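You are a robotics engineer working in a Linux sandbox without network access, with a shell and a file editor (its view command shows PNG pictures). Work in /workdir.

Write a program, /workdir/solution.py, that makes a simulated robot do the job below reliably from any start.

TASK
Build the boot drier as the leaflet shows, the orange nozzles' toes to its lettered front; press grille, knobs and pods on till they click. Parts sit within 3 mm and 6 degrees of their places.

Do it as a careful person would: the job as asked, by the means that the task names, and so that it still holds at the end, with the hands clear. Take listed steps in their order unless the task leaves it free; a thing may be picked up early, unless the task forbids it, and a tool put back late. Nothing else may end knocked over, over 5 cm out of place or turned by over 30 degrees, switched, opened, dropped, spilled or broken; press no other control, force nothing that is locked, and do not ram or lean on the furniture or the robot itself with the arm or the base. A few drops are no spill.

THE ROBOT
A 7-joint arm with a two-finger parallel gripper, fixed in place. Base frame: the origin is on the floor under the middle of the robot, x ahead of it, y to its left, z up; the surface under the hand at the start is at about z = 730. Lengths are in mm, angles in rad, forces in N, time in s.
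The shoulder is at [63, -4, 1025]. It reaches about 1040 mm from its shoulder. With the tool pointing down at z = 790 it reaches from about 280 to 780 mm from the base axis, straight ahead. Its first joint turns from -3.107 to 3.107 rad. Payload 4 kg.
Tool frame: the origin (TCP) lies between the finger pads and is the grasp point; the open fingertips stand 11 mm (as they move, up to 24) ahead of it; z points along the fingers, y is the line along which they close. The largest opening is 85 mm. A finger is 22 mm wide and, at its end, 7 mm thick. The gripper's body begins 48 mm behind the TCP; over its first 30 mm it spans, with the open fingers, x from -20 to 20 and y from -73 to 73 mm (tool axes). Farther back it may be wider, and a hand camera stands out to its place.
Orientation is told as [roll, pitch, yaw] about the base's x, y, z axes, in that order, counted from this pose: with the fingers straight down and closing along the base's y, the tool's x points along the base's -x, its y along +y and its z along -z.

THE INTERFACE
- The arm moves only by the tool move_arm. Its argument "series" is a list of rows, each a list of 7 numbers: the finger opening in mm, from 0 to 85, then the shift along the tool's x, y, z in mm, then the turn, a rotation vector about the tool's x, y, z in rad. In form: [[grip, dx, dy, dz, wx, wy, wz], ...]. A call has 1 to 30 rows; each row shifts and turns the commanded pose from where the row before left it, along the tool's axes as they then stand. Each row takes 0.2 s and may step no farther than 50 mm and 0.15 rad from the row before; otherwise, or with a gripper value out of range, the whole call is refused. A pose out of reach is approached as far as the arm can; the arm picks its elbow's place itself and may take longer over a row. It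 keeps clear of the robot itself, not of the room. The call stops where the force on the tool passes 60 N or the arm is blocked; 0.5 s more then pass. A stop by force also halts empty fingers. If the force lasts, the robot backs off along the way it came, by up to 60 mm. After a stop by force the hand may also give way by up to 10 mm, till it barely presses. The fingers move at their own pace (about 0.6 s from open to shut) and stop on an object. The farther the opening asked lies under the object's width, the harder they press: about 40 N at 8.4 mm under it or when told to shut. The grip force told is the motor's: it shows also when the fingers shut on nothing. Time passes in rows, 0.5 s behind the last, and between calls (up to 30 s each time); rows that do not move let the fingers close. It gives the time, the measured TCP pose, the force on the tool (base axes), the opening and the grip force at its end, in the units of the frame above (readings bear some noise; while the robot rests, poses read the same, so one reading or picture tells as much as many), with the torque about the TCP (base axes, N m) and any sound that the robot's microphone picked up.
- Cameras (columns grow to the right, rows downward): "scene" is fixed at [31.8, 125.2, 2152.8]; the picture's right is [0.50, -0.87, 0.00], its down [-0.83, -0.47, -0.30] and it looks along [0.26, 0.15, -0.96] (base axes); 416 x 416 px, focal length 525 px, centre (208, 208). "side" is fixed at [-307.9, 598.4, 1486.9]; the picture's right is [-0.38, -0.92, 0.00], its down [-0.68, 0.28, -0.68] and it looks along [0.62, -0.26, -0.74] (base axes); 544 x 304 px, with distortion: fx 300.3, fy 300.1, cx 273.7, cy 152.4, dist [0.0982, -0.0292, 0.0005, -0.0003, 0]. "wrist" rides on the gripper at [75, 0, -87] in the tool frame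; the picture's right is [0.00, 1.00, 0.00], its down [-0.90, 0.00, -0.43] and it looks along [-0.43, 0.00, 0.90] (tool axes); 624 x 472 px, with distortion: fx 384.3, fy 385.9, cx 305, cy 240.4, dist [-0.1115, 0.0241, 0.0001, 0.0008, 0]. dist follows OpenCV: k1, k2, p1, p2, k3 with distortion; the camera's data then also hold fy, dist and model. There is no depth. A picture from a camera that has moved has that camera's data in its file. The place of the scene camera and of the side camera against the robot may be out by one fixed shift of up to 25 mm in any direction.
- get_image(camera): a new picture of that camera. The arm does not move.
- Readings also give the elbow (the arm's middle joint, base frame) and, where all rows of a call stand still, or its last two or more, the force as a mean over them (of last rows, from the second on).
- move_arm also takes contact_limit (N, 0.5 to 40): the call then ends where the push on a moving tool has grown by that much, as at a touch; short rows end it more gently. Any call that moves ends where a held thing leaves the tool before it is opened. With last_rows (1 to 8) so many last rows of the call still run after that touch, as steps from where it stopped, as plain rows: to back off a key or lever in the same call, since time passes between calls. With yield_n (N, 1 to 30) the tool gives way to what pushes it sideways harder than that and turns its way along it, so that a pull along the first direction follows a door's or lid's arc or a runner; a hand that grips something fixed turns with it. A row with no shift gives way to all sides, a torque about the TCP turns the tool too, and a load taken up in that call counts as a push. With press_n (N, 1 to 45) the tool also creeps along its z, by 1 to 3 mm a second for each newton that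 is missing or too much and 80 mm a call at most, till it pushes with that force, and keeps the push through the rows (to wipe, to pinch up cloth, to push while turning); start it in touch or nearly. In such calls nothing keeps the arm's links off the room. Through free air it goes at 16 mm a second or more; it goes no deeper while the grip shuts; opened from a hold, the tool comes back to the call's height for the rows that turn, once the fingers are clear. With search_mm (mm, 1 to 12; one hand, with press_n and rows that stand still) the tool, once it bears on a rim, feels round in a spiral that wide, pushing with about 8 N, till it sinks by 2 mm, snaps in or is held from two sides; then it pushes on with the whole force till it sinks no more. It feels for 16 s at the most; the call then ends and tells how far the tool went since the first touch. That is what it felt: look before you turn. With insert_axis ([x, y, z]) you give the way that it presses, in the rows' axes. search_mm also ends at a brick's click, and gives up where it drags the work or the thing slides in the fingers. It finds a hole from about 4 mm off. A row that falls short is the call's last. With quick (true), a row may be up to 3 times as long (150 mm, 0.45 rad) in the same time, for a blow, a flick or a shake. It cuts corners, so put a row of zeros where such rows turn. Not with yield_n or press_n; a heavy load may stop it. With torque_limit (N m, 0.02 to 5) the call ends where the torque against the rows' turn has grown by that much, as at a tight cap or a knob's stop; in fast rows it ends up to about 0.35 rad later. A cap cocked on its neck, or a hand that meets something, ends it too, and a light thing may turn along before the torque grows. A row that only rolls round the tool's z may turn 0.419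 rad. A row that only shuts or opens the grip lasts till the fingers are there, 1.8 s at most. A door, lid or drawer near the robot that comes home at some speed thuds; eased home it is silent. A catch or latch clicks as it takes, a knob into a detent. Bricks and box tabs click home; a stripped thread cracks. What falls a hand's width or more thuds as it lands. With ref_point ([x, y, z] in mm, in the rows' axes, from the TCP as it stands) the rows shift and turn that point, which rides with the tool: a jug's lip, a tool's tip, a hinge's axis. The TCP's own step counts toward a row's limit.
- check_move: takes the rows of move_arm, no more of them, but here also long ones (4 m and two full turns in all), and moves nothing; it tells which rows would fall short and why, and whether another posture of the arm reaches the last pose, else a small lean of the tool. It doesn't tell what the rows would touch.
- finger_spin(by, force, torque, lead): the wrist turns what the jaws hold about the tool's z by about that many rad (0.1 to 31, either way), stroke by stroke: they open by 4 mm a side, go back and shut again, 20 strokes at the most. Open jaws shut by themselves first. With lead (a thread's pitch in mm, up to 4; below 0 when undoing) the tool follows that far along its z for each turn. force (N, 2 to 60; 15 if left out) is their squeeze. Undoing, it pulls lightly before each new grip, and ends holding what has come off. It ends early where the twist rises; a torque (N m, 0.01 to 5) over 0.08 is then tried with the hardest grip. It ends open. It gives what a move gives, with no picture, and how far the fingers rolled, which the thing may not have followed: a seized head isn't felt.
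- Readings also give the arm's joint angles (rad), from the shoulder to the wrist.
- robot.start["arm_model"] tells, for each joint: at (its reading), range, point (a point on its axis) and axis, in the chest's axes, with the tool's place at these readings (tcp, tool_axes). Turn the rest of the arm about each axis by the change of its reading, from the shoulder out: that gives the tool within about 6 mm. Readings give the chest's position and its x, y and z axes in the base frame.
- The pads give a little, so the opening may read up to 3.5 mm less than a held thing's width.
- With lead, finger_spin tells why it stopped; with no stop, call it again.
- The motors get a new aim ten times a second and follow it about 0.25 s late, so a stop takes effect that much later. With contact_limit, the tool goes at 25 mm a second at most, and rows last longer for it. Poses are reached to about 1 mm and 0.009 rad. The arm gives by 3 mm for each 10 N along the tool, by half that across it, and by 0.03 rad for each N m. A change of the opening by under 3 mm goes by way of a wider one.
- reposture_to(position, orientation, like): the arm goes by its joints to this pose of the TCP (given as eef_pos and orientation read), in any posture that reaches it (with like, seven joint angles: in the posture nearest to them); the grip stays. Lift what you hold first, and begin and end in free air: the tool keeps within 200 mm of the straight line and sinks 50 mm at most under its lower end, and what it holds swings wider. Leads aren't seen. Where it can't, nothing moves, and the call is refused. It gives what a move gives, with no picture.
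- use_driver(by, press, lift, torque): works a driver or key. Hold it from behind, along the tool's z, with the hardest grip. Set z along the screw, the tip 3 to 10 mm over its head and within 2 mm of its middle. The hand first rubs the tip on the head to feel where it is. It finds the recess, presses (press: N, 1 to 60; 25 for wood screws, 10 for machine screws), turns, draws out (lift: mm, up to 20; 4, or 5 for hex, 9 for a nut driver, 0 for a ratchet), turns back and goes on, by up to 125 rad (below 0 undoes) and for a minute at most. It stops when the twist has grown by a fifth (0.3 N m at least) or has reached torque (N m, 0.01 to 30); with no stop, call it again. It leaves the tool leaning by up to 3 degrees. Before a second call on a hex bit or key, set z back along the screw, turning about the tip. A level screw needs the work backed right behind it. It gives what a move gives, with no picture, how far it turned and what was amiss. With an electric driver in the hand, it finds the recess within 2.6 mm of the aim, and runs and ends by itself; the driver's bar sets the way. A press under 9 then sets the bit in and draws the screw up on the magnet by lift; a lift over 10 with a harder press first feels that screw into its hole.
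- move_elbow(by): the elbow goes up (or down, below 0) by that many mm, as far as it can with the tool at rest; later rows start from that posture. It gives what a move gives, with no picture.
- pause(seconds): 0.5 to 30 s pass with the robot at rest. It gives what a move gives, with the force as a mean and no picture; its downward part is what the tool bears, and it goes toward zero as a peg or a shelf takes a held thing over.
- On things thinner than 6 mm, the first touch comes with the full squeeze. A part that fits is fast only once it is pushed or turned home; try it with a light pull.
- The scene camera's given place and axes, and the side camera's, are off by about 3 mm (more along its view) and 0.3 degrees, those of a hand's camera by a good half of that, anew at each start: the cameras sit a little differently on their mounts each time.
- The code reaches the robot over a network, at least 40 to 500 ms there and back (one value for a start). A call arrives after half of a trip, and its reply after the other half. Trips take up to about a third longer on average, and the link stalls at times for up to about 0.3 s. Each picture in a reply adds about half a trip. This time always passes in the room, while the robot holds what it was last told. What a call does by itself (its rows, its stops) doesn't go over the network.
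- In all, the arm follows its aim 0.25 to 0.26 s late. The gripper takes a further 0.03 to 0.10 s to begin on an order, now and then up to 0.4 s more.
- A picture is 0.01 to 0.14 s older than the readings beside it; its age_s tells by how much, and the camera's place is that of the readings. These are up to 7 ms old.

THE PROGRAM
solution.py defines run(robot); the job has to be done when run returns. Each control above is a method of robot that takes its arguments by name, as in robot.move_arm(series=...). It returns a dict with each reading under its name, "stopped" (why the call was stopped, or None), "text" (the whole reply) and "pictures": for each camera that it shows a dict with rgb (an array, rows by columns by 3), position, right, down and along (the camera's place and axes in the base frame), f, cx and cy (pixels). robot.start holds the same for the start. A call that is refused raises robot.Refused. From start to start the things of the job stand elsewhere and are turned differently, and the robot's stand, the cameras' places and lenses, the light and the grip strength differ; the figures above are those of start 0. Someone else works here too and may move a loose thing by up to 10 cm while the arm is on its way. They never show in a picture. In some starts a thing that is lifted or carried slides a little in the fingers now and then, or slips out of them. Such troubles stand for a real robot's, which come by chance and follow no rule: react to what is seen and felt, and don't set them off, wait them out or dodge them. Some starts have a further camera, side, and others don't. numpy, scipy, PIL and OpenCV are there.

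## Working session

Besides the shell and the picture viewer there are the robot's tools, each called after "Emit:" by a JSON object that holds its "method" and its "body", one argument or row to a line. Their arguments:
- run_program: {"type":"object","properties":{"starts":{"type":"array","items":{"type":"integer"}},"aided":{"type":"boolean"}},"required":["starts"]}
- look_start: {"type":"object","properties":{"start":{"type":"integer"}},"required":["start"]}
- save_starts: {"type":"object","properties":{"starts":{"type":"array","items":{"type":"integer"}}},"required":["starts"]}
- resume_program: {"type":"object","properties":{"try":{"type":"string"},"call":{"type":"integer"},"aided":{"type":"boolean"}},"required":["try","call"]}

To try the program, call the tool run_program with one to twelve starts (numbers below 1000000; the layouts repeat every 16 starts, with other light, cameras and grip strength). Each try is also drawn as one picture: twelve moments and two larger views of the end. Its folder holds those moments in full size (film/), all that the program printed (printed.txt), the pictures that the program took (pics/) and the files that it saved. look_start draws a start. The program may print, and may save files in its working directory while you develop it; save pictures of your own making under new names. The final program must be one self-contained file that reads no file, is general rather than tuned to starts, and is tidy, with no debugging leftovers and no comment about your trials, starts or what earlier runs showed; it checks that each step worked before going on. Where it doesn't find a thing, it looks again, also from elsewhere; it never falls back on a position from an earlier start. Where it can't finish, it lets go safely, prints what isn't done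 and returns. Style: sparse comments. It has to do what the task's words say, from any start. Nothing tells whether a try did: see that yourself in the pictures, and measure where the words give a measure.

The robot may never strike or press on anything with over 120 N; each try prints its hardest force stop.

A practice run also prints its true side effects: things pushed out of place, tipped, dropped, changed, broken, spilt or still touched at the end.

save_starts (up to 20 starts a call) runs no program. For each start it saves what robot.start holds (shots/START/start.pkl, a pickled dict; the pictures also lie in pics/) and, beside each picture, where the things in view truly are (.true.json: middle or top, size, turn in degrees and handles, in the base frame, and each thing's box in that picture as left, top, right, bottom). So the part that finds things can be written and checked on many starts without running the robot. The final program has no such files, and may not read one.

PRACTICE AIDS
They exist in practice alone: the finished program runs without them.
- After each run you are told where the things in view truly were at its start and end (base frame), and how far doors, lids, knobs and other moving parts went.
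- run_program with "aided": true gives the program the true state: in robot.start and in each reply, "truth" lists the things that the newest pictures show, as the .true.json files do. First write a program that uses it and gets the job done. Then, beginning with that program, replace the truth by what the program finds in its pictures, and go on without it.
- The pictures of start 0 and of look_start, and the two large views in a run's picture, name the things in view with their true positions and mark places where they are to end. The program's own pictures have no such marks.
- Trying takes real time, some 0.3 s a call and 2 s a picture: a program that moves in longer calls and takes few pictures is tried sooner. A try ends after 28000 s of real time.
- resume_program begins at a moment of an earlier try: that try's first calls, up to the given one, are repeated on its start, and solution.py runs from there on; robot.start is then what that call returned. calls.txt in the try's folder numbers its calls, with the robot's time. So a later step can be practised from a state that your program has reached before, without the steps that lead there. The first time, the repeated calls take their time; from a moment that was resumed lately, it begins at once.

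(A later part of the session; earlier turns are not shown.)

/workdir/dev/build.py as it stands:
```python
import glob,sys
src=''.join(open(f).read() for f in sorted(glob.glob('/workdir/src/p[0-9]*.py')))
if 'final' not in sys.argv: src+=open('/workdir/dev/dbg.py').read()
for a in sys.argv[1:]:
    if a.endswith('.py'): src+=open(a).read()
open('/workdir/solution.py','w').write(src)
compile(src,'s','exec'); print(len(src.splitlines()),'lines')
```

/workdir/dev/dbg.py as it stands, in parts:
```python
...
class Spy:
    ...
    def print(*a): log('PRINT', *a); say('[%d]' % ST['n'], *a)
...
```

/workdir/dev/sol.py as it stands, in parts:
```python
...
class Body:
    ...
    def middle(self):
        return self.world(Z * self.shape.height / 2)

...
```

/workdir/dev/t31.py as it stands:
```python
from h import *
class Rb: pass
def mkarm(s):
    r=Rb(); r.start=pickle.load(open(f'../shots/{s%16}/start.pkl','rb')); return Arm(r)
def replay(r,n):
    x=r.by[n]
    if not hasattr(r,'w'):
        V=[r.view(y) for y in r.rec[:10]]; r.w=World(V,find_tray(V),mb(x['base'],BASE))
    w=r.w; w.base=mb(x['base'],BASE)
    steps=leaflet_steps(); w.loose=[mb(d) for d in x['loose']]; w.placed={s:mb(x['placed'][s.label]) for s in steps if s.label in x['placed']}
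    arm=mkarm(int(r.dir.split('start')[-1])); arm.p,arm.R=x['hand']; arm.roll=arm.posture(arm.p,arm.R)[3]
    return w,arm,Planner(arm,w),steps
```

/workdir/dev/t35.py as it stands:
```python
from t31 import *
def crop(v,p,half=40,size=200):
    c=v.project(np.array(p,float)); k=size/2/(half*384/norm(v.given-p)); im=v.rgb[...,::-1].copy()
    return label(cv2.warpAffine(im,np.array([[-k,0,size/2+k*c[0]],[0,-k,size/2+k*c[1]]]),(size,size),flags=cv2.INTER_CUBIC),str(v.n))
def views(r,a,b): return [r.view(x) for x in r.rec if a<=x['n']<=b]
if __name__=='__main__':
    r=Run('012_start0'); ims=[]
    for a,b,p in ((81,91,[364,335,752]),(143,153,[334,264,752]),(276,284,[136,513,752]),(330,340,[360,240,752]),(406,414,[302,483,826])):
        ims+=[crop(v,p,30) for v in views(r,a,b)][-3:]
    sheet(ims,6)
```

```bash
cd /workdir; python dev/build.py; cat runs/012_start5/printed.txt; grep -v "onpost\| base 1 views\|   \. " runs/012_start5/log.txt | cut -c1-190 | sed -n 1,150p
```

```text
1856 lines
[65] red knob: dev drop
[206] grille: the grille sits badly in the fingers
[256] grille: the fingers missed the grille
[454] rear right cup: dev drop
[562] front left cup: dev drop
[651] front right cup: dev drop
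[826] left boot: dev drop
[966] right boot: dev drop
[1125] The boot drier is built.
calls 1125 sim 2021 cpu 103
31 44s stock 20 of 20 ['grille p[ 247.2 -197.2  740.7] lean22.9 yaw-42.8 sc0.98', 'cup p[255.1 163.6 741.3] lean0.3 yaw-0.0 sc0.97']
31 44s bearings eye [ 0.65  0.84 -2.01  0.26 -0.18 -1.46] bias [ 1.2  -0.36 -0.31] base  p[501.4 -55.1 797.4] lean0.0 yaw-90.0 sc0.00
31 44s == blue knob
31 44s  plan blue knob p[ 236.7 -119.4  730.4] lean0.0 yaw-0.0 sc0.71 tilt15 beta15 op 46 roll3.3 
34 58s  sight d [ 0.3  0.4 -0. ] sc0.61
41 69s  hold [ 1.83  0.   28.47] vs plan [-1.27  0.   -0.01] vs seen [-0.02 -0.46  0.  ] rot [ 0.  -0.  -0.1] sc0.61
45 77s  track d [-0.  0. -0.] rot [0. 0. 0.] sc0.56
49 82s  low [-0.3 -0.8 19.5] [-0.9 -0.1 17.2] [-0.5 -0.  13.7] [ 0.2 -0.   0.1]! lean0.3
49 82s  home True [ 0.2 -0.   0.1] snap
53 86s  placed vs held [-0.09  0.64 -0.07] vs seat [ 0.06  0.63 -0.  ] sc0.75 
53 86s == red knob
53 86s  plan red knob p[235.6 356.  730.4] lean0.0 yaw-0.0 sc0.98 tilt0 beta0 op 46 roll2.0 
56 93s  sight d [-0.4 -0.3 -0. ] sc0.91
63 104s  hold [ 0.33  0.06 29.62] vs plan [0.33 0.06 0.74] vs seen [ 0.3  -0.47 -0.  ] rot [-0.2  0.3  0.1] sc0.64
65 110s  DEV DROP row 8 of 19 [430. 106. 881.]
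65 110s PRINT red knob: dev drop
66 111s  SURVEY
96 157s  base 10 views as is d [0. 0. 0.] yaw 0.00 sc0.59
96 157s  base 10 views fit d [-0.  -0.1  0. ] yaw 0.02 sc0.59
96 157s stock 19 of 19 ['cup p[255.1 163.5 741.5] lean0.2 yaw-0.0 sc0.98', 'grille p[ 247.4 -197.3  740.8] lean22.8 yaw-42.5 sc0.98']
96 157s == red knob
96 157s  plan red knob p[373.3 235.7 742.4] lean0.0 yaw0.0 sc1.00 tilt0 beta0 op 46 roll3.0 
99 171s  sight d [-0.2  0.2 -0. ] sc1.00
106 182s  hold [-0.43  0.01 28.32] vs plan [-0.43  0.01 -0.57] vs seen [-0.21  0.53 -0.  ] rot [ 0.4 -0.1 -0.4] sc0.79
110 190s  track d [-0.  0. -0.] rot [-0.  0. -0.] sc0.73
114 196s  low [-0.1  0.7 19.2] [ 0.6  0.4 16.4] [-0.4 -0.  14. ] [-0.2 -0.2 -0.4]! lean0.1
114 196s  home True [-0.2 -0.2 -0.4] snap
118 200s  placed vs held [-0.01  0.07  0.42] vs seat [-0.18 -0.1  -0.  ] sc0.72 
118 200s == filter
118 200s  plan filter p[361.8  75.8 742.4] lean0.0 yaw0.0 sc1.00 tilt0 beta0 op 54 roll2.4 
121 204s  sight d [-0.2 -0.1 -0. ] sc1.00
128 214s  hold [ 0.17  0.08 33.45] vs plan [ 0.17  0.08 -0.65] vs seen [ 0.16  0.53 -0.  ] rot [0.  0.2 0.2] sc0.71
132 222s  track d [ 0.  0. -0.] rot [ 0.  0. -0.] sc0.76
136 227s  low [ 1.1 -0.1 16. ] [ 0.4 -1.1 14.2] [ 0.7 -1.1 10.9] [-0.3  0.5 -0.2]! lean0.2
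136 227s  home True [-0.3  0.5 -0.2] 
140 231s  placed vs held [ 0.53 -0.09  0.24] vs seat [0.24 0.42 0.  ] sc0.81 
140 231s == left pod
140 231s  plan pod p[451.5 193.2 742.4] lean0.0 yaw-0.0 sc0.85 tilt0 beta0 op 40 roll3.2 
143 236s  sight d [-0.  -0.2 -0. ] sc0.69
150 247s  hold [-1.25 -0.02 40.68] vs plan [-1.25 -0.02 -0.61] vs seen [-0.38  0.73 -0.  ] rot [ 0.  -0.2  0.4] sc0.57
154 257s  track d [0. 0. 0.] rot [ 0. -0. -0.] sc0.84
158 262s  low [-0.2 -0.5 18.3] [-0.1 -0.2 15.8] [ 0.2  0.4 14.5] [-0.5 -0.9  0.1]! lean0.1
158 262s  home True [-0.5 -0.9  0.1] snap
162 266s  placed vs held [ 0.16  0.33 -0.09] vs seat [-0.32 -0.59  0.  ] sc0.84 
162 266s == right pod
162 266s  plan pod p[ 630.2 -414.3  730.4] lean0.0 yaw0.1 sc0.83 tilt0 beta0 op 40 roll1.2 
165 274s  sight d [-0.  -1.1 -0. ] sc0.74
172 284s  hold [ 0.57 -0.05 41.22] vs plan [ 0.57 -0.05 -0.06] vs seen [ 0.61  0.35 -0.  ] rot [ 0.2  0.4 -0.1] sc0.62
177 298s  track d [-0. -0. -0.] rot [-0.  0. -0.] sc0.78
181 303s  low [ 0.7  0.7 18.9] [ 0.3 -0.6 15.6] [ 0.3 -0.4 14.5] [-0.4  0.4 -0.2]! lean0.1
181 303s  home True [-0.4  0.4 -0.2] snap
185 308s  placed vs held [0.09 0.4  0.21] vs seat [-0.29  0.75 -0.  ] sc0.85 
185 308s == grille
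195 331s  examine grille p[ 247.4 -197.3  740.8] lean22.8 yaw-42.5 sc0.98 -> grille p[ 247.8 -197.3  740.5] lean24.0 yaw-104.8 sc0.97
195 331s  plan grille p[ 247.8 -197.3  740.5] lean24.0 yaw-104.8 sc0.97 tilt12 beta22 op 70 roll4.1 
198 336s  sight d [-0.2 -0.2  0. ] sc0.97
205 348s  hold [ 3.19 -0.08 24.97] vs plan [-1.78 -0.08 -0.65] vs seen [-1.03  0.79 -0.11] rot [ 0.4 -1.5 -0.3] sc0.67
206 350s PRINT grille: the grille sits badly in the fingers
210 355s  track d [0. 0. 0.] rot [-0. -0. -0.] sc0.97
210 355s  PUT DOWN grille p[368.8 214.2 755.5] lean30.2 yaw120.0 sc0.00
213 362s  track d [ 0.4   0.03 -2.56] rot [-0.3  3.   0.1] sc0.97
215 366s  low [1.4 0.5 6.3] [ 1.5  0.4 -0.5]! lean0.3
217 369s  SURVEY
247 416s stock 15 of 15 ['cup p[255.  163.6 741.2] lean0.3 yaw-0.0 sc0.97']
247 416s == grille
247 416s  plan grille p[372.1 212.1 742.4] lean0.0 yaw-0.0 sc0.96 tilt0 beta0 op 70 roll4.6 
250 428s  sight d [-0.2 -0.2 -0. ] sc1.00
256 439s PRINT grille: the fingers missed the grille
258 442s  SURVEY
288 490s stock 15 of 15 ['cup p[255.2 163.6 741.5] lean0.3 yaw-0.0 sc0.97']
288 490s == grille
288 490s  plan grille p[304.4 266.  742.4] lean0.0 yaw-0.0 sc0.97 tilt0 beta0 op 70 roll1.5 
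291 502s  sight d [-0.1 -0.   0. ] sc0.95
298 513s  hold [-0.5  -0.05 26.79] vs plan [-0.5  -0.05  0.19] vs seen [-0.11  0.05 -0.  ] rot [ 0.2 -0.3  0.2] sc0.96
302 521s  track d [-0.  0.  0.] rot [-0. -0.  0.] sc0.91
306 527s  low [-0.5  0.9 25.1] [ 0.4  0.2 22.1] [-0.5  0.4 19.6] [-0.3 -0.1 -0. ]! lean0.1
306 527s  home True [-0.3 -0.1 -0. ] snap
310 531s  placed vs held [0.11 0.22 0.04] vs seat [-0.22  0.07  0.  ] sc0.95 
310 531s == rear left riser
310 531s  plan riser p[543.3 183.9 742.4] lean0.0 yaw0.0 sc0.94 tilt0 beta0 op 52.6 roll2.3 
313 536s  sight d [0.2 0.2 0. ] sc0.89
320 545s  hold [-0.33  0.28 71.24] vs plan [-0.33  0.28 -0.02] vs seen [0.08 0.21 0.  ] rot [ 0.1  0.  -0.3] sc0.71
324 554s  track d [0. 0. 0.] rot [ 0. -0.  0.] sc0.82
328 559s  low [-0.5 -0.4 25.3] [ 0.3 -0.1 24.4] [ 0.4  0.  22. ] [ 0.4 -0.2  0. ] lean0.2
328 559s  home True [ 0.4 -0.2  0. ] 
332 565s  placed vs held [-0.37  0.18 -0.02] vs seat [-0.01 -0.07 -0.  ] sc0.69 
332 565s == rear right riser
332 565s  plan riser p[ 576.5 -414.9  742.4] lean0.0 yaw0.0 sc0.98 tilt0 beta0 op 52.6 roll1.2 
335 571s  sight d [-0.  -0.2 -0. ] sc0.94
342 581s  hold [-0.03 -0.06 71.71] vs plan [-0.03 -0.06  0.45] vs seen [-0.02  0.15  0.  ] rot [-0.1 -0.1  0.3] sc0.68
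347 595s  track d [-0. -0. -0.] rot [ 0.  0. -0.] sc0.82
351 601s  low [ 0.2  0.4 26.4] [ 0.  -0.7 24.3] [ 0.2 -0.3 22. ] [ 0.2 -0.7 -0.1]! lean0.1
351 601s  home True [ 0.2 -0.7 -0.1] 
355 605s  placed vs held [-0.21  0.64  0.13] vs seat [ 0.   -0.06 -0.  ] sc0.65 
355 605s == front left riser
355 605s  plan riser p[562.  328.9 742.4] lean0.0 yaw0.0 sc0.85 tilt0 beta0 op 52.6 roll4.9 
358 612s  sight d [-0.2  0.  -0. ] sc0.95
365 621s  hold [-0.21 -0.23 71.41] vs plan [-0.21 -0.23  0.15] vs seen [-0.26  0.07  0.  ] rot [ 0.2 -0.1  0.3] sc0.71
370 634s  track d [0.06 0.07 2.84] rot [-0.1 -0.2 -0. ] sc0.79
373 637s  track d [ 0. -0.  0.] rot [0. 0. 0.] sc0.89
377 643s  low [-0.1  0.2 27.4] [-0.7 -1.1 24.4] [ 0.1  0.1 22.4] [-0.5 -0.   0.5]! lean0.0
377 643s  home True [-0.5 -0.   0.5] 
381 647s  placed vs held [ 0.22 -0.1  -0.52] vs seat [-0.32 -0.1   0.  ] sc0.75 
381 647s == front right riser
381 647s  plan riser p[ 550.4 -521.7  730.4] lean0.0 yaw0.0 sc0.70 tilt8 beta7 op 52.6 roll2.3 
384 655s  sight d [-0.1 -0.4  0. ] sc0.86
391 665s  hold [-8.74 -0.03 70.88] vs plan [-0.91 -0.03  0.13] vs seen [0.14 0.13 0.02] rot [-0.  -0.2  0.1] sc0.67
396 676s  track d [ 0. -0. -0.] rot [0. 0. 0.] sc0.75
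400 682s  low [ 1.  -0.5 27.5] [-0.2  0.5 24. ] [ 1.  -0.2 22.1] [-0.  -0.4 -0. ]! lean0.2
400 682s  home True [-0.  -0.4 -0. ] 
404 687s  placed vs held [0.28 0.04 0.02] vs seat [ 0.26 -0.34 -0.  ] sc0.72 
404 687s == rear left cup
404 687s  plan cup p[ 336.6 -224.2  742.4] lean0.0 yaw0.0 sc1.00 tilt0 beta0 op 76 roll4.9 
407 691s  sight d [-0.2  0.1  0. ] sc1.00
414 702s  hold [-1.   -0.07 25.22] vs plan [-1.   -0.07 -0.1 ] vs seen [-0.08  0.85 -0.  ] rot [-0.1 -0.2  0.2] sc0.82
419 714s  track d [0. 0. 0.] rot [-0.  0. -0.] sc0.79
427 725s  low [ 0.5  0.2 75.2] [ 0.3  0.3 73.3] [ 0.6  0.3 71.2] [-0.5  0.6 57.5] [-0.5  0.3 55. ] [-0.6  0.1 53.4] [-0.2 -0.2 51. ] [ 1.2  0.4 -0. ] lean0.4
427 725s  home True [ 1.2  0.4 -0. ] 
431 730s  placed vs held [-0.53 -0.07  0.01] vs seat [ 0.68  0.38 -0.  ] sc0.81 
431 730s == rear right cup
441 757s  examine cup p[270.7  22.7 742.3] lean0.0 yaw-0.0 sc0.96 -> cup p[270.4  22.7 742. ] lean0.0 yaw-0.0 sc0.99
441 757s  plan cup p[270.4  22.7 742. ] lean0.0 yaw-0.0 sc0.99 tilt15 beta15 op 76 roll3.1 
445 768s  sight d [0.2 0.2 0. ] sc1.00
452 780s  hold [ 2.35 -0.04 26.16] vs plan [-0.76 -0.04  1.25] vs seen [-0.35 -0.12  0.09] rot [-0.   0.2 -0.2] sc0.83
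454 789s  DEV DROP row 21 of 28 [ 547. -120.  951.]
454 789s PRINT rear right cup: dev drop
455 790s  SURVEY
485 835s stock 9 of 9 ['cup p[255.2 163.6 741.5] lean0.2 yaw-0.0 sc0.97', 'cup p[517.3 -94.  822. ] lean11.0 yaw-142.9 sc0.89']
485 835s == rear right cup
494 859s  examine cup p[517.3 -94.  822. ] lean11.0 yaw-142.9 sc0.89 -> cup p[511.  -88.6 826.6] lean90.1 yaw55.7 sc0.46
494 859s  plan cup p[511.  -88.6 826.6] lean90.1 yaw55.7 sc0.46 tilt7 beta98 op 76 roll2.6 VIA cup p[ 310.  -234.1  771.4] lean90.0 yaw60.0 sc0.00
498 872s  sight d [ 0.   0.6 -0. ] sc0.55
505 882s  hold [-13.07   0.08  10.82] vs plan [-1.17  0.08 -0.93] vs seen [-1.27  0.1  -0.38] rot [-0.1 -0.9 -0.1] sc0.50
506 884s  PUT DOWN cup p[ 310.  -234.1  771.4] lean90.0 yaw60.0 sc0.00
509 891s  track d [-0. -0.  0.] rot [-0.  0.  0.] sc0.45
511 895s  low [-0.5  1.4  7.1] [ 0.3 -0.8 -8.5] lean0.2
513 898s == rear right cup
513 898s  plan cup p[ 374.4 -531.   730.4] lean0.0 yaw-0.0 sc0.98 tilt0 beta0 op 76 roll2.3 
516 902s  sight d [ 0.1 -0.5  0. ] sc1.00
523 914s  hold [-0.24  0.05 25.8 ] vs plan [-0.24  0.05  0.48] vs seen [-0.48  0.84  0.  ] rot [-0.4  0.   0.3] sc0.84
528 928s  track d [-0.  0. -0.] rot [ 0. -0.  0.] sc0.70
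536 939s  low [ 0.9  0.1 75.6] [ 0.7  0.  73.1] [ 0.7 -0.1 70.8] [ 0.6 -1.  57.8] [ 0.6  0.1 55.8] [ 0.2  0.7 53.3] [-0.3 -0.1 51.3] [-0.8 -0.6 -0.2]! lean0.1
536 939s  home True [-0.8 -0.6 -0.2] 
540 943s  placed vs held [0.21 0.57 0.18] vs seat [-0.61 -0.08 -0.  ] sc0.73 
540 943s == front left cup
550 966s  examine cup p[ 310.3 -234.9  762.9] lean89.8 yaw63.2 sc0.00 -> cup p[ 305.7 -242.4  742.3] lean0.0 yaw0.0 sc1.00
550 966s  plan cup p[ 305.7 -242.4  742.3] lean0.0 yaw0.0 sc1.00 tilt0 beta0 op 76 roll4.2 
553 971s  sight d [-0.1  0.3  0. ] sc1.00
560 982s  hold [ 0.2  -0.08 25.43] vs plan [ 0.2  -0.08  0.11] vs seen [-0.04  0.38  0.  ] rot [ 0.4  0.  -0.2] sc0.87
562 989s  DEV DROP row 14 of 21 [454.  81. 951.]
```

```bash
cd /workdir; grep -v "onpost\| base 1 views\|   \. \| track d\| sight d\| home True" runs/012_start5/log.txt | cut -c1-190 | awk '$1>=955' ; grep onpost runs/012_start5/log.txt | tail -12
```

```text
964 1724s  hold [-0.69  0.15 62.72] vs plan [-0.69  0.15  0.13] vs seen [ 0.13 -0.27  0.  ] rot [-0.1 -0.3  0.1] sc0.78
966 1729s  DEV DROP row 6 of 25 [ 471.  242. 1090.]
966 1729s PRINT right boot: dev drop
967 1730s  SURVEY
997 1778s  base 10 views as is d [0. 0. 0.] yaw 0.00 sc0.59
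997 1778s  base 10 views fit d [ 0.1 -0.1  0. ] yaw 0.12 sc0.61
997 1778s stock 1 of 1 ['boot p[424.6 262.4 761.1] lean89.9 yaw178.2 sc1.00']
997 1778s == right boot
1006 1804s  examine boot p[424.6 262.4 761.1] lean89.9 yaw178.2 sc1.00 -> boot p[424.9 262.4 761.4] lean90.3 yaw178.0 sc0.99
1006 1804s  plan boot p[424.9 262.4 761.4] lean90.3 yaw178.0 sc0.99 tilt7 beta90 op 57 roll4.2 VIA boot p[417.3 275.6 762.7] lean90.0 yaw-120.0 sc0.00
1016 1822s  hold [ 8.02 -0.17 19.22] vs plan [-0.98 -0.17  0.49] vs seen [-0.24  0.72 -0.04] rot [-0.1  0.3  0.2] sc0.91
1017 1824s  PUT DOWN boot p[417.3 275.6 762.7] lean90.0 yaw-120.0 sc0.00
1022 1833s  low [-0.3  0.1  7.9] [ 0.4  0.7 -0.7]! lean0.2
1024 1836s == right boot
1034 1857s  examine boot p[417.7 276.3 762. ] lean90.2 yaw-119.8 sc0.00 -> boot p[418.5 278.7 761.4] lean90.6 yaw-119.9 sc0.99
1034 1857s  plan boot p[418.5 278.7 761.4] lean90.6 yaw-119.9 sc0.99 tilt39 beta52 op 57 roll2.4 VIA boot p[426.  299.  742.4] lean0.0 yaw-150.0 sc0.00
1045 1880s  hold [-11.54  -0.33  26.16] vs plan [-0.44 -0.33 -0.09] vs seen [ 0.05 -1.13  0.01] rot [0.1 0.2 0.7] sc0.82
1046 1882s  PUT DOWN boot p[426.  299.  742.4] lean0.0 yaw-150.0 sc0.00
1051 1893s  low [0.  0.2 7.6] [ 0.1 -0.1 -0.9]! lean0.1
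1053 1896s == right boot
1062 1915s  examine boot p[426.1 298.9 741.5] lean0.1 yaw-150.0 sc0.00 -> boot p[426.4 298.8 742.1] lean0.0 yaw-150.5 sc0.95
1062 1915s  plan boot p[426.4 298.8 742.1] lean0.0 yaw-150.5 sc0.95 tilt0 beta0 op 57 roll3.2 
1072 1934s  hold [ 0.04  0.07 29.79] vs plan [0.04 0.07 1.06] vs seen [-0.51  0.36 -0.  ] rot [-0.2  0.  -0.1] sc0.67
1080 1950s  low [-0.4  0.7 26.7] [ 0.6  0.3 24.5] [-0.2  0.8 22.3] [ 0.  -1.  -0.4] lean0.2
1084 1955s  placed vs held [-0.03  0.62  0.39] vs seat [ 0.01 -0.37 -0.  ] sc0.84 yaw 4.5
1084 1955s  INSPECT right boot
1093 1969s  SURVEY
1123 2014s  base 10 views as is d [0. 0. 0.] yaw 0.00 sc0.55
1123 2014s  base 10 views fit d [-0. -0.  0.] yaw 0.12 sc0.55
1123 2014s stock 0 of 0 []
1125 2021s PRINT The boot drier is built.
857 1514s  onpost left boot 10 views d [ 1.4 -3.  23.8] lean2.6 misfit7.95 sc0.04
857 1514s  onpost right boot 10 views d [ 0.7  0.4 13. ] lean1.3 misfit6.06 sc0.00
997 1778s  onpost left boot 10 views d [-0.   0.1 -0.1] lean0.4 misfit0.07 sc0.98
997 1778s  onpost right extension 10 views d [-0.1 -0.4 -0.8] lean0.1 misfit0.30 sc0.98
997 1778s  onpost left cone 10 views d [-0.3  0.2 -0.4] lean0.1 misfit0.18 sc1.00
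997 1778s  onpost right cone 10 views d [ 0.2 -0.   0. ] lean0.3 misfit0.14 sc1.00
997 1778s  onpost right boot 10 views d [ 1.3 -0.5 21.2] lean0.7 misfit7.08 sc0.00
1093 1969s  onpost right boot 3 views d [-0.1 -0.4 -0.4] lean0.2 misfit0.78 sc0.99
1123 2014s  onpost left boot 10 views d [-0.1  0.1 -0. ] lean0.3 misfit0.06 sc0.98
1123 2014s  onpost right boot 10 views d [ 0.2  0.  -0.4] lean0.2 misfit0.79 sc0.97
1123 2014s  onpost left cone 10 views d [-0.5  0.2 -0.4] lean0.1 misfit0.20 sc1.00
1123 2014s  onpost right cone 10 views d [0.4 0.1 0.3] lean0.4 misfit0.20 sc1.00
```

```bash
cd /workdir; cat runs/012_start7/printed.txt; awk '$1>=20 && $1<=215' runs/012_start7/log.txt | grep -v "onpost\| base 1 views" | cut -c1-230 | head -70
```

```text
[43] blue knob: dev drop
[131] blue knob: it did not go home
[295] filter: dev drop
[461] grille: dev drop
[541] rear left riser: dev drop
[662] front right riser: the riser is not where it was
[706] front right riser: the riser is not where it was
[787] front right riser: dev drop
[917] rear right cup: dev drop
[1270] The boot drier is built.
calls 1270 sim 2037 cpu 162
31 35s stock 20 of 20 ['extension p[823.3 291.3 752.6] lean95.9 yaw134.7 sc1.00', 'riser p[824.8 154.5 730.3] lean0.0 yaw-0.0 sc0.61']
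31 35s bearings eye [ 0.8   0.68  1.39  1.1  -1.01  1.17] bias [-1.09  0.02 -0.12] base  p[462.3 456.4 797.3] lean0.0 yaw-45.0 sc0.00
31 35s == blue knob
31 35s  plan blue knob p[426.4 222.6 742.3] lean0.0 yaw0.0 sc0.97 tilt0 beta0 op 46 roll2.6 
34 53s  sight d [-0.2 -0.4 -0. ] sc0.90
41 63s  hold [-0.12 -0.05 29.32] vs plan [-0.12 -0.05  0.43] vs seen [-0.13 -0.   -0.  ] rot [-0.2 -0.2 -0.2] sc0.74
43 69s  DEV DROP row 12 of 20 [455. 382. 880.]
43 69s PRINT blue knob: dev drop
44 70s  SURVEY
74 104s  base 10 views as is d [0. 0. 0.] yaw 0.00 sc0.60
74 104s  base 10 views fit d [0.1 0.  0. ] yaw 0.02 sc0.60
74 104s stock 20 of 20 ['extension p[823.3 291.3 752.5] lean95.8 yaw134.9 sc1.00', 'riser p[825.  154.6 730.3] lean0.0 yaw-0.0 sc0.66']
74 104s == blue knob
74 104s  plan blue knob p[426.3 308.9 742.3] lean0.0 yaw108.9 sc0.67 tilt15 beta15 op 46 roll1.6 
77 123s  sight d [-0.5  0.8  0. ] sc0.52
84 132s  hold [ 2.78  0.08 31.48] vs plan [-0.32  0.08 -0.  ] vs seen [ 0.    0.05 -0.  ] rot [-0.2 -0.1 -0.1] sc0.64
89 143s  track d [-0. -0. -0.] rot [0. 0. 0.] sc0.75
93 147s    . {'contact_limit': 6.0} [457.3, 387.9, 840.7] F [-0.3, 0.3, 0.7] op 27.0  stopped in row 3: the force on the tool changed by as much as was asked; the commanded pose now lies on the ro 
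93 147s  low [-1.2 -0.4 18.3] [ 0.2  0.1 17.3] [ 0.1  0.1 13.8] [ 0.7  0.9 12.2]! lean0.4
95 148s  track d [ 0. -0.  0.] rot [0. 0. 0.] sc0.89
96 166s    . {'press_n': 10, 'search_mm': 5, 'insert_axis': [0.2599785606161899, 0.008690412178283452, 0.965575281765283]} [450.6, 389.0, 840.3] F [0.7, -4.9, 9.2] op 25.8   t: 165.6|eef_pos: [450.6, 389.0, 840.3]|orientation: [-0
97 167s    . {'contact_limit': 4} [449.9, 391.3, 840.2] F [-0.4, -1.0, 1.7] op 25.8  stopped in row 1: the force on the tool changed by as much as was asked; the commanded pose now lies on the ro 
98 168s    . {'contact_limit': 6.0} [449.9, 391.6, 840.2] F [0.4, 0.2, 1.0] op 25.8  stopped in row 3: the force on the tool changed by as much as was asked; the commanded pose now lies on the ro 
98 168s  low [-6.6  4.7 11.7]! lean0.2
98 168s  home False [-6.6  4.7 11.7] 
101 170s  track d [ 0.03  0.01 -0.73] rot [-0.  -2.8  0. ] sc0.76
104 172s  track d [ 0.  0. -0.] rot [ 0. -0.  0.] sc0.88
108 176s    . {'contact_limit': 6.0} [456.2, 386.0, 840.8] F [-0.4, 0.1, 1.0] op 25.8  stopped in row 3: the force on the tool changed by as much as was asked; the commanded pose now lies on the ro 
108 176s  low [ 0.3 -0.6 20.1] [ 0.7  0.8 16.4] [ 0.1 -0.5 13.8] [-0.2  1.  12.6]! lean0.3
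110 177s  track d [ 0.  0. -0.] rot [ 0.  0. -0.] sc0.85
111 195s    . {'press_n': 10, 'search_mm': 5, 'insert_axis': [0.20748176486443928, 0.006847616276497576, 0.9782149188190024]} [451.1, 384.1, 840.5] F [0.7, -2.6, 7.5] op 25.8   t: 194.8|eef_pos: [451.1, 384.1, 840.5]|orientation: 
112 196s    . {'contact_limit': 4} [450.0, 385.3, 840.7] F [0.8, -0.5, 0.9] op 25.8  stopped in row 1: the force on the tool changed by as much as was asked; the commanded pose now lies on the ro 
113 197s    . {'contact_limit': 6.0} [449.3, 385.4, 840.9] F [-0.2, 1.2, 0.7] op 25.8  stopped in row 3: the force on the tool changed by as much as was asked; the commanded pose now lies on the ro 
113 197s  low [-7.1  0.6 12.7]! lean0.4
113 197s  home False [-7.1  0.6 12.7] 
116 199s  track d [ 0.  0. -0.] rot [0. 0. 0.] sc0.92
119 202s  track d [-0.  0. -0.] rot [ 0. -0. -0.] sc0.89
123 205s    . {'contact_limit': 6.0} [455.8, 385.1, 840.8] F [-0.4, 0.0, 0.2] op 25.8  stopped in row 3: the force on the tool changed by as much as was asked; the commanded pose now lies on the ro 
123 205s  low [-0.6 -0.5 19.8] [-0.4 -0.1 16.9] [-0.6 -0.2 14.8] [-0.3  0.2 12.6]! lean0.3
125 206s  track d [ 0. -0.  0.] rot [ 0. -0.  0.] sc0.85
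126 224s    . {'press_n': 10, 'search_mm': 5, 'insert_axis': [0.20943782636787736, 1.3877787807814457e-17, 0.9778219658436289]} [450.6, 383.7, 840.4] F [2.2, -2.8, 8.9] op 25.8   t: 223.8|eef_pos: [450.6, 383.7, 840.4]|orientation
127 225s    . {'contact_limit': 4} [449.6, 384.4, 840.7] F [-0.3, -0.2, 0.9] op 25.8  stopped in row 1: the force on the tool changed by as much as was asked; the commanded pose now lies on the ro 
128 226s    . {'contact_limit': 6.0} [448.6, 384.9, 840.9] F [-1.0, -0.5, 0.6] op 25.8  stopped in row 3: the force on the tool changed by as much as was asked; the commanded pose now lies on the ro 
128 226s  low [-7.6  0.  12.7]! lean0.2
128 226s  home False [-7.6  0.  12.7] 
131 228s  track d [-0. -0.  0.] rot [ 0. -0. -0.] sc0.91
131 228s PRINT blue knob: it did not go home
134 230s  track d [-0. -0.  0.] rot [-0. -0.  0.] sc0.93
134 230s  PUT DOWN blue knob p[453.3 241.2 742.3] lean0.0 yaw180.0 sc0.00
137 237s  track d [-0. -0.  0.] rot [-0. -0. -0.] sc0.74
139 240s    . {'contact_limit': 4} [457.3, 241.5, 773.7] F [0.1, -0.8, 0.4] op 25.8  stopped in row 4: the force on the tool changed by as much as was asked; the commanded pose now lies on the ro 
139 240s  low [-0.1  1.   8.4] [-0.6  0.4  0.5]! lean0.1
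141 242s  SURVEY
172 279s  base 10 views as is d [0. 0. 0.] yaw 0.00 sc0.59
172 279s  base 10 views fit d [-0. -0.  0.] yaw 0.02 sc0.59
172 279s stock 20 of 20 ['extension p[823.2 291.3 752.7] lean95.7 yaw135.0 sc1.00', 'blue knob p[450.9 240.2 743.9] lean10.3 yaw-0.6 sc0.78', 'riser p[824.9 154.7 730.3] lean0.0 yaw0.0 sc0.66']
172 279s == blue knob
182 312s  examine blue knob p[450.9 240.2 743.9] lean10.3 yaw-0.6 sc0.78 -> blue knob p[452.5 242.6 761.1] lean173.9 yaw0.3 sc0.65
182 312s  plan blue knob p[452.5 242.6 761.1] lean173.9 yaw0.3 sc0.65 tilt43 beta142 op 46 roll3.7 VIA blue knob p[594.7  80.5 756.1] lean90.0 yaw90.0 sc0.00
186 328s  sight d [-0.9  0.9  0. ] sc0.86
193 338s  hold [-6.17  0.01 16.9 ] vs plan [-2.52  0.01  1.78] vs seen [-1.2   0.51  0.91] rot [-0.  -0.3 -0.1] sc0.53
194 340s  PUT DOWN blue knob p[594.7  80.5 756.1] lean90.0 yaw90.0 sc0.00
198 351s  track d [-0.  0.  0.] rot [ 0.  0. -0.] sc0.78
200 354s    . {'contact_limit': 4} [594.7, 89.2, 771.5] F [-0.1, -1.0, 0.5] op 26.2  stopped in row 3: the force on the tool changed by as much as was asked; the commanded pose now lies on the ro 
200 354s  low [-1.2 -0.7  6.3] [-1.1 -0.8  0.1]! lean0.2
202 356s == blue knob
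211 371s  examine blue knob p[593.6  79.7 756.2] lean89.9 yaw26.4 sc0.00 -> blue knob p[591.1  77.1 755.2] lean90.3 yaw-0.9 sc0.93
211 371s  plan blue knob p[591.1  77.1 755.2] lean90.3 yaw-0.9 sc0.93 tilt23 beta68 op 46 roll5.2 VIA blue knob p[449.9 243.1 748.3] lean25.8 yaw-30.0 sc0.00
214 377s  sight d [ 0.3 -0.   0. ] sc0.99
```

```bash
cd /workdir; awk '$1>=615 && $1<=790' runs/012_start7/log.txt | grep -v "onpost\| base 1 views\| track d\|   \. " | cut -c1-260 | head -70
```

```text
618 991s  placed vs held [-0.61 -0.26  0.24] vs seat [-0.29  0.54 -0.  ] sc0.62 
618 991s == front left riser
627 1008s  examine riser p[824.9 154.7 730.3] lean0.0 yaw0.0 sc0.65 -> riser p[824.7 154.  730.1] lean0.0 yaw-0.0 sc0.66
627 1008s  plan riser p[824.7 154.  730.1] lean0.0 yaw-0.0 sc0.66 tilt15 beta15 op 52.6 roll3.2 
630 1015s  sight d [0. 0. 0.] sc1.00
637 1024s  hold [-15.9   -0.32  69.78] vs plan [-0.38 -0.32  0.56] vs seen [-0.28  0.01 -0.08] rot [ 0.1 -0.2  0.2] sc0.72
645 1038s  low [-0.3 -0.2 26.6] [-0.4  0.4 23.9] [ 0.   1.1 21.4] [ 0.2 -0.1 -0.1] lean0.0
645 1038s  home True [ 0.2 -0.1 -0.1] 
649 1042s  placed vs held [ 0.22 -0.11  0.1 ] vs seat [ 0.38 -0.16  0.  ] sc0.78 
649 1042s == front right riser
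659 1063s  examine riser p[366.8 638.  762.8] lean93.5 yaw-108.3 sc0.90 -> riser p[370.3 636.8 763.4] lean93.3 yaw-108.0 sc0.62
659 1063s  plan riser p[370.3 636.8 763.4] lean93.3 yaw-108.0 sc0.62 tilt26 beta68 op 52.6 roll1.3 VIA riser p[162.1 467.4 745.7] lean10.0 yaw0.0 sc0.00
662 1068s  sight d [-3.8  1.3 -0. ] sc0.88
662 1068s PRINT front right riser: the riser is not where it was
663 1070s  SURVEY
693 1106s stock 11 of 11 ['extension p[823.5 291.5 752.2] lean95.7 yaw134.9 sc1.00', 'riser p[367.2 638.7 761.5] lean92.0 yaw-107.5 sc0.89']
693 1106s == front right riser
703 1136s  examine riser p[367.2 638.7 761.5] lean92.0 yaw-107.5 sc0.89 -> riser p[370.4 636.7 763.1] lean93.3 yaw-108.1 sc0.62
703 1136s  plan riser p[370.4 636.7 763.1] lean93.3 yaw-108.1 sc0.62 tilt26 beta68 op 52.6 roll1.3 VIA riser p[162.1 467.4 745.7] lean10.0 yaw0.0 sc0.00
706 1141s  sight d [-4.1  1.4 -0. ] sc0.93
706 1141s PRINT front right riser: the riser is not where it was
707 1142s  SURVEY
737 1179s stock 11 of 11 ['extension p[823.2 291.3 752.6] lean95.8 yaw134.9 sc1.00', 'riser p[367.1 638.4 762.2] lean92.8 yaw-107.8 sc0.92']
737 1179s == front right riser
747 1209s  examine riser p[367.1 638.4 762.2] lean92.8 yaw-107.8 sc0.92 -> riser p[370.2 636.7 762.9] lean93.1 yaw-108.0 sc0.62
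747 1209s  plan riser p[370.2 636.7 762.9] lean93.1 yaw-108.0 sc0.62 tilt26 beta68 op 52.6 roll1.3 VIA riser p[162.1 467.4 745.7] lean10.0 yaw0.0 sc0.00
750 1214s  sight d [-3.6  1.4 -0. ] sc0.90
757 1224s  hold [36.72  0.14 28.48] vs plan [-0.24  0.14  1.91] vs seen [-0.01 -0.23  0.65] rot [-0.3 -1.1  0.1] sc0.81
758 1226s  PUT DOWN riser p[162.1 467.4 745.7] lean10.0 yaw0.0 sc0.00
764 1239s  low [-0.3  1.1  6.6] [ 0.4 -0.6  0.1]! lean0.4
766 1242s == front right riser
775 1258s  examine riser p[162.5 466.8 745.7] lean9.7 yaw-0.2 sc0.00 -> riser p[161.9 467.5 742.2] lean0.0 yaw0.0 sc0.84
775 1258s  plan riser p[161.9 467.5 742.2] lean0.0 yaw0.0 sc0.84 tilt0 beta0 op 52.6 roll5.2 
778 1264s  sight d [-0.3  0.2 -0. ] sc0.85
785 1272s  hold [ 1.09 -0.13 71.55] vs plan [ 1.09 -0.13  0.29] vs seen [ 0.14  0.55 -0.  ] rot [ 0.2  0.3 -0.1] sc0.74
787 1278s  DEV DROP row 13 of 19 [528. 328. 902.]
787 1278s PRINT front right riser: dev drop
788 1279s  SURVEY
```

```bash
cd /workdir; cat runs/012_start15/printed.txt;  awk '$1>=700 && $1<=900' runs/012_start15/log.txt | grep -v "onpost\| base 1 views\| track d" | cut -c1-260 | head -50
```

```text
[65] red knob: dev drop
[436] front right riser: dev drop
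[536] rear right cup: dev drop
[619] front left cup: dev drop
[727] left extension: dev drop
[797] right extension: the fingers met something on the way to the extension
[893] right extension: no extension is to be seen
[988] right extension: no extension is to be seen
[1083] right extension: no extension is to be seen
[1178] right extension: no extension is to be seen
[1273] right extension: no extension is to be seen
[1368] right extension: no extension is to be seen
[1463] right extension: no extension is to be seen
[1558] right extension: no extension is to be seen
[1653] right extension: no extension is to be seen
[1748] Stopped: too many setbacks
[1750] Not done: right extension, left cone, right cone, left boot, right boot.
calls 1750 sim 2775 cpu 216
711 1203s    . {'contact_limit': 6.0} [455.2, -39.1, 848.1] F [0.2, 0.3, -0.7] op 57.5  stopped in row 11: the force on the tool changed by as much as was asked; the commanded pose now lies on the r 
711 1203s  low [-0.  -0.6 76.1] [ 0.1 -0.6 72.9] [ 0.6  0.7 70.7] [ 0.3  0.1 58.5] [ 0.3  0.  56.1] [ 0.1  0.  53.2] [ 0.4  0.  51. ] [ 0.4  0.2 -0.3]! lean0.2
711 1203s  home True [ 0.4  0.2 -0.3] 
715 1207s  placed vs held [0.13 0.43 0.33] vs seat [0.49 0.66 0.  ] sc0.82 
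715 1207s == left extension
715 1207s  plan extension p[ 645.3 -171.8  729.9] lean0.0 yaw0.0 sc0.84 tilt0 beta0 op 52.6 roll4.5 
718 1213s  sight d [ 0.  -0.1 -0. ] sc0.79
725 1222s  hold [-0.19 -0.2  53.59] vs plan [-0.19 -0.2   0.33] vs seen [-0.51 -0.13  0.  ] rot [ 0.3  0.2 -0.3] sc0.82
727 1230s    . {} [589.3, 96.3, 979.7] F [-0.2, -0.6, 1.1] op 59.6 thud  
727 1230s  DEV DROP row 17 of 30 [589.  95. 980.]
727 1230s PRINT left extension: dev drop
728 1231s  SURVEY
758 1272s stock 6 of 6 ['extension p[628.8  14.9 751.2] lean95.3 yaw-1.7 sc0.77']
758 1272s == left extension
758 1272s  plan extension p[560.8 408.2 741.9] lean0.0 yaw-0.0 sc0.78 tilt0 beta0 op 52.6 roll4.8 
761 1286s  sight d [ 0.1 -0.4 -0. ] sc0.83
768 1295s  hold [-0.17 -0.04 53.42] vs plan [-0.17 -0.04  0.16] vs seen [-0.56 -0.17  0.  ] rot [-0.   0.1 -0.1] sc0.73
777 1313s    . {'contact_limit': 6.0} [548.5, 164.6, 925.5] F [-0.9, -0.5, 0.4] op 34.5  stopped in row 5: the force on the tool changed by as much as was asked; the commanded pose now lies on the ro 
777 1313s  low [-0.4  0.9 27.3] [-0.1  0.5 23.5] [-1.2 -0.  21.8] [-0.1  0.2  0.1]! lean0.2
777 1313s  home True [-0.1  0.2  0.1] 
781 1316s  placed vs held [-0.09 -0.53 -0.11] vs seat [-0.19 -0.33 -0.  ] sc0.85 
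781 1316s == right extension
790 1332s  examine extension p[628.8  14.9 751.2] lean95.3 yaw-1.7 sc0.77 -> extension p[628.7  14.7 751.7] lean94.4 yaw-1.7 sc0.85
790 1332s  plan extension p[628.7  14.7 751.7] lean94.4 yaw-1.7 sc0.85 tilt31 beta68 op 36.8 roll5.1 VIA extension p[356.  376.  746.1] lean12.4 yaw-60.0 sc0.00
793 1338s  sight d [ 0.2 -0.2  0. ] sc0.96
797 1347s    . {'contact_limit': 5} [633.1, -62.0, 767.6] F [0.9, 0.1, 0.1] op 36.4  stopped in row 2: the force on the tool changed by as much as was asked; the commanded pose now lies on the ro 
797 1347s PRINT right extension: the fingers met something on the way to the extension
799 1350s  SURVEY
829 1390s  base 10 views as is d [0. 0. 0.] yaw 0.00 sc0.60
829 1390s  base 10 views fit d [-0.1 -0.3  0. ] yaw 0.07 sc0.62
829 1390s  COMB
893 1485s stock 4 of 5 []
893 1485s == right extension
893 1485s PRINT right extension: no extension is to be seen
894 1492s  SURVEY
```

```bash
cd /workdir/dev
cat > t40.py <<'E'
from t35 import *
def fb(b): return '%s p%s mid%s lean%.1f sc%.2f' % (getattr(b.shape, 'name', ''), b.p.round(1), b.middle.round(1), np.degrees(b.lean), b.score)
def examines(r):
    """(records of the close views) groups"""
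    out=[];cur=[]
    for x in r.rec:
        if 'close_views' in x['tag'] and 'examine' in x['tag']:
            if len(cur)==3 or (cur and x['n']-cur[-1]['n']>5): out.append(cur);cur=[]
            cur.append(x)
        elif cur: out.append(cur);cur=[]
    if cur: out.append(cur)
    return out
def truth_near(x,name,p):
    t=x['truth'] or []
    return t
if __name__=='__main__':
    r=Run('012_start7')
    print(set(x['tag'] for x in r.rec))
    g=examines(r); print([[x['n'] for x in c] for c in g])
    print(g[0][0]['truth'][:2])
E
python t40.py
```

```text
{'<module>/attempt/pick', '_hover2/hover/track', 'inspect/close_views/look_from', 'survey/regain_base/look_from', 'attempt/insert/track', '<module>/recover/track', 'examine/close_views/look_from', '<module>/get_bearings/look_from', 'insert/push_home/track', '<module>/attempt/insert'}
[[175, 178, 182], [205, 208, 211], [233, 236, 239], [339, 342, 345], [367, 370, 373], [442, 445, 449], [495, 499, 502], [621, 624, 627], [652, 656, 659], [696, 700, 703], [740, 744, 747], [769, 772, 775], [821, 824, 827], [850, 853, 856], [951, 954, 957], [1061, 1064, 1068], [1090, 1094, 1097], [1119, 1123, 1126]]
[{'name': 'black riser pipe', 'centre': [204.0, 443.0, 789.0], 'size': [39.0, 39.0, 95.0], 'yaw': 120.0, 'tilt': 0, 'foot_top_z': [742.0, 837.0]}, {'name': 'drip cup', 'centre': [264.0, 368.0, 750.0], 'size': [58.0, 58.0, 16.0], 'yaw': -140.0, 'tilt': 0, 'foot_top_z': [742.0, 758.0]}]
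```

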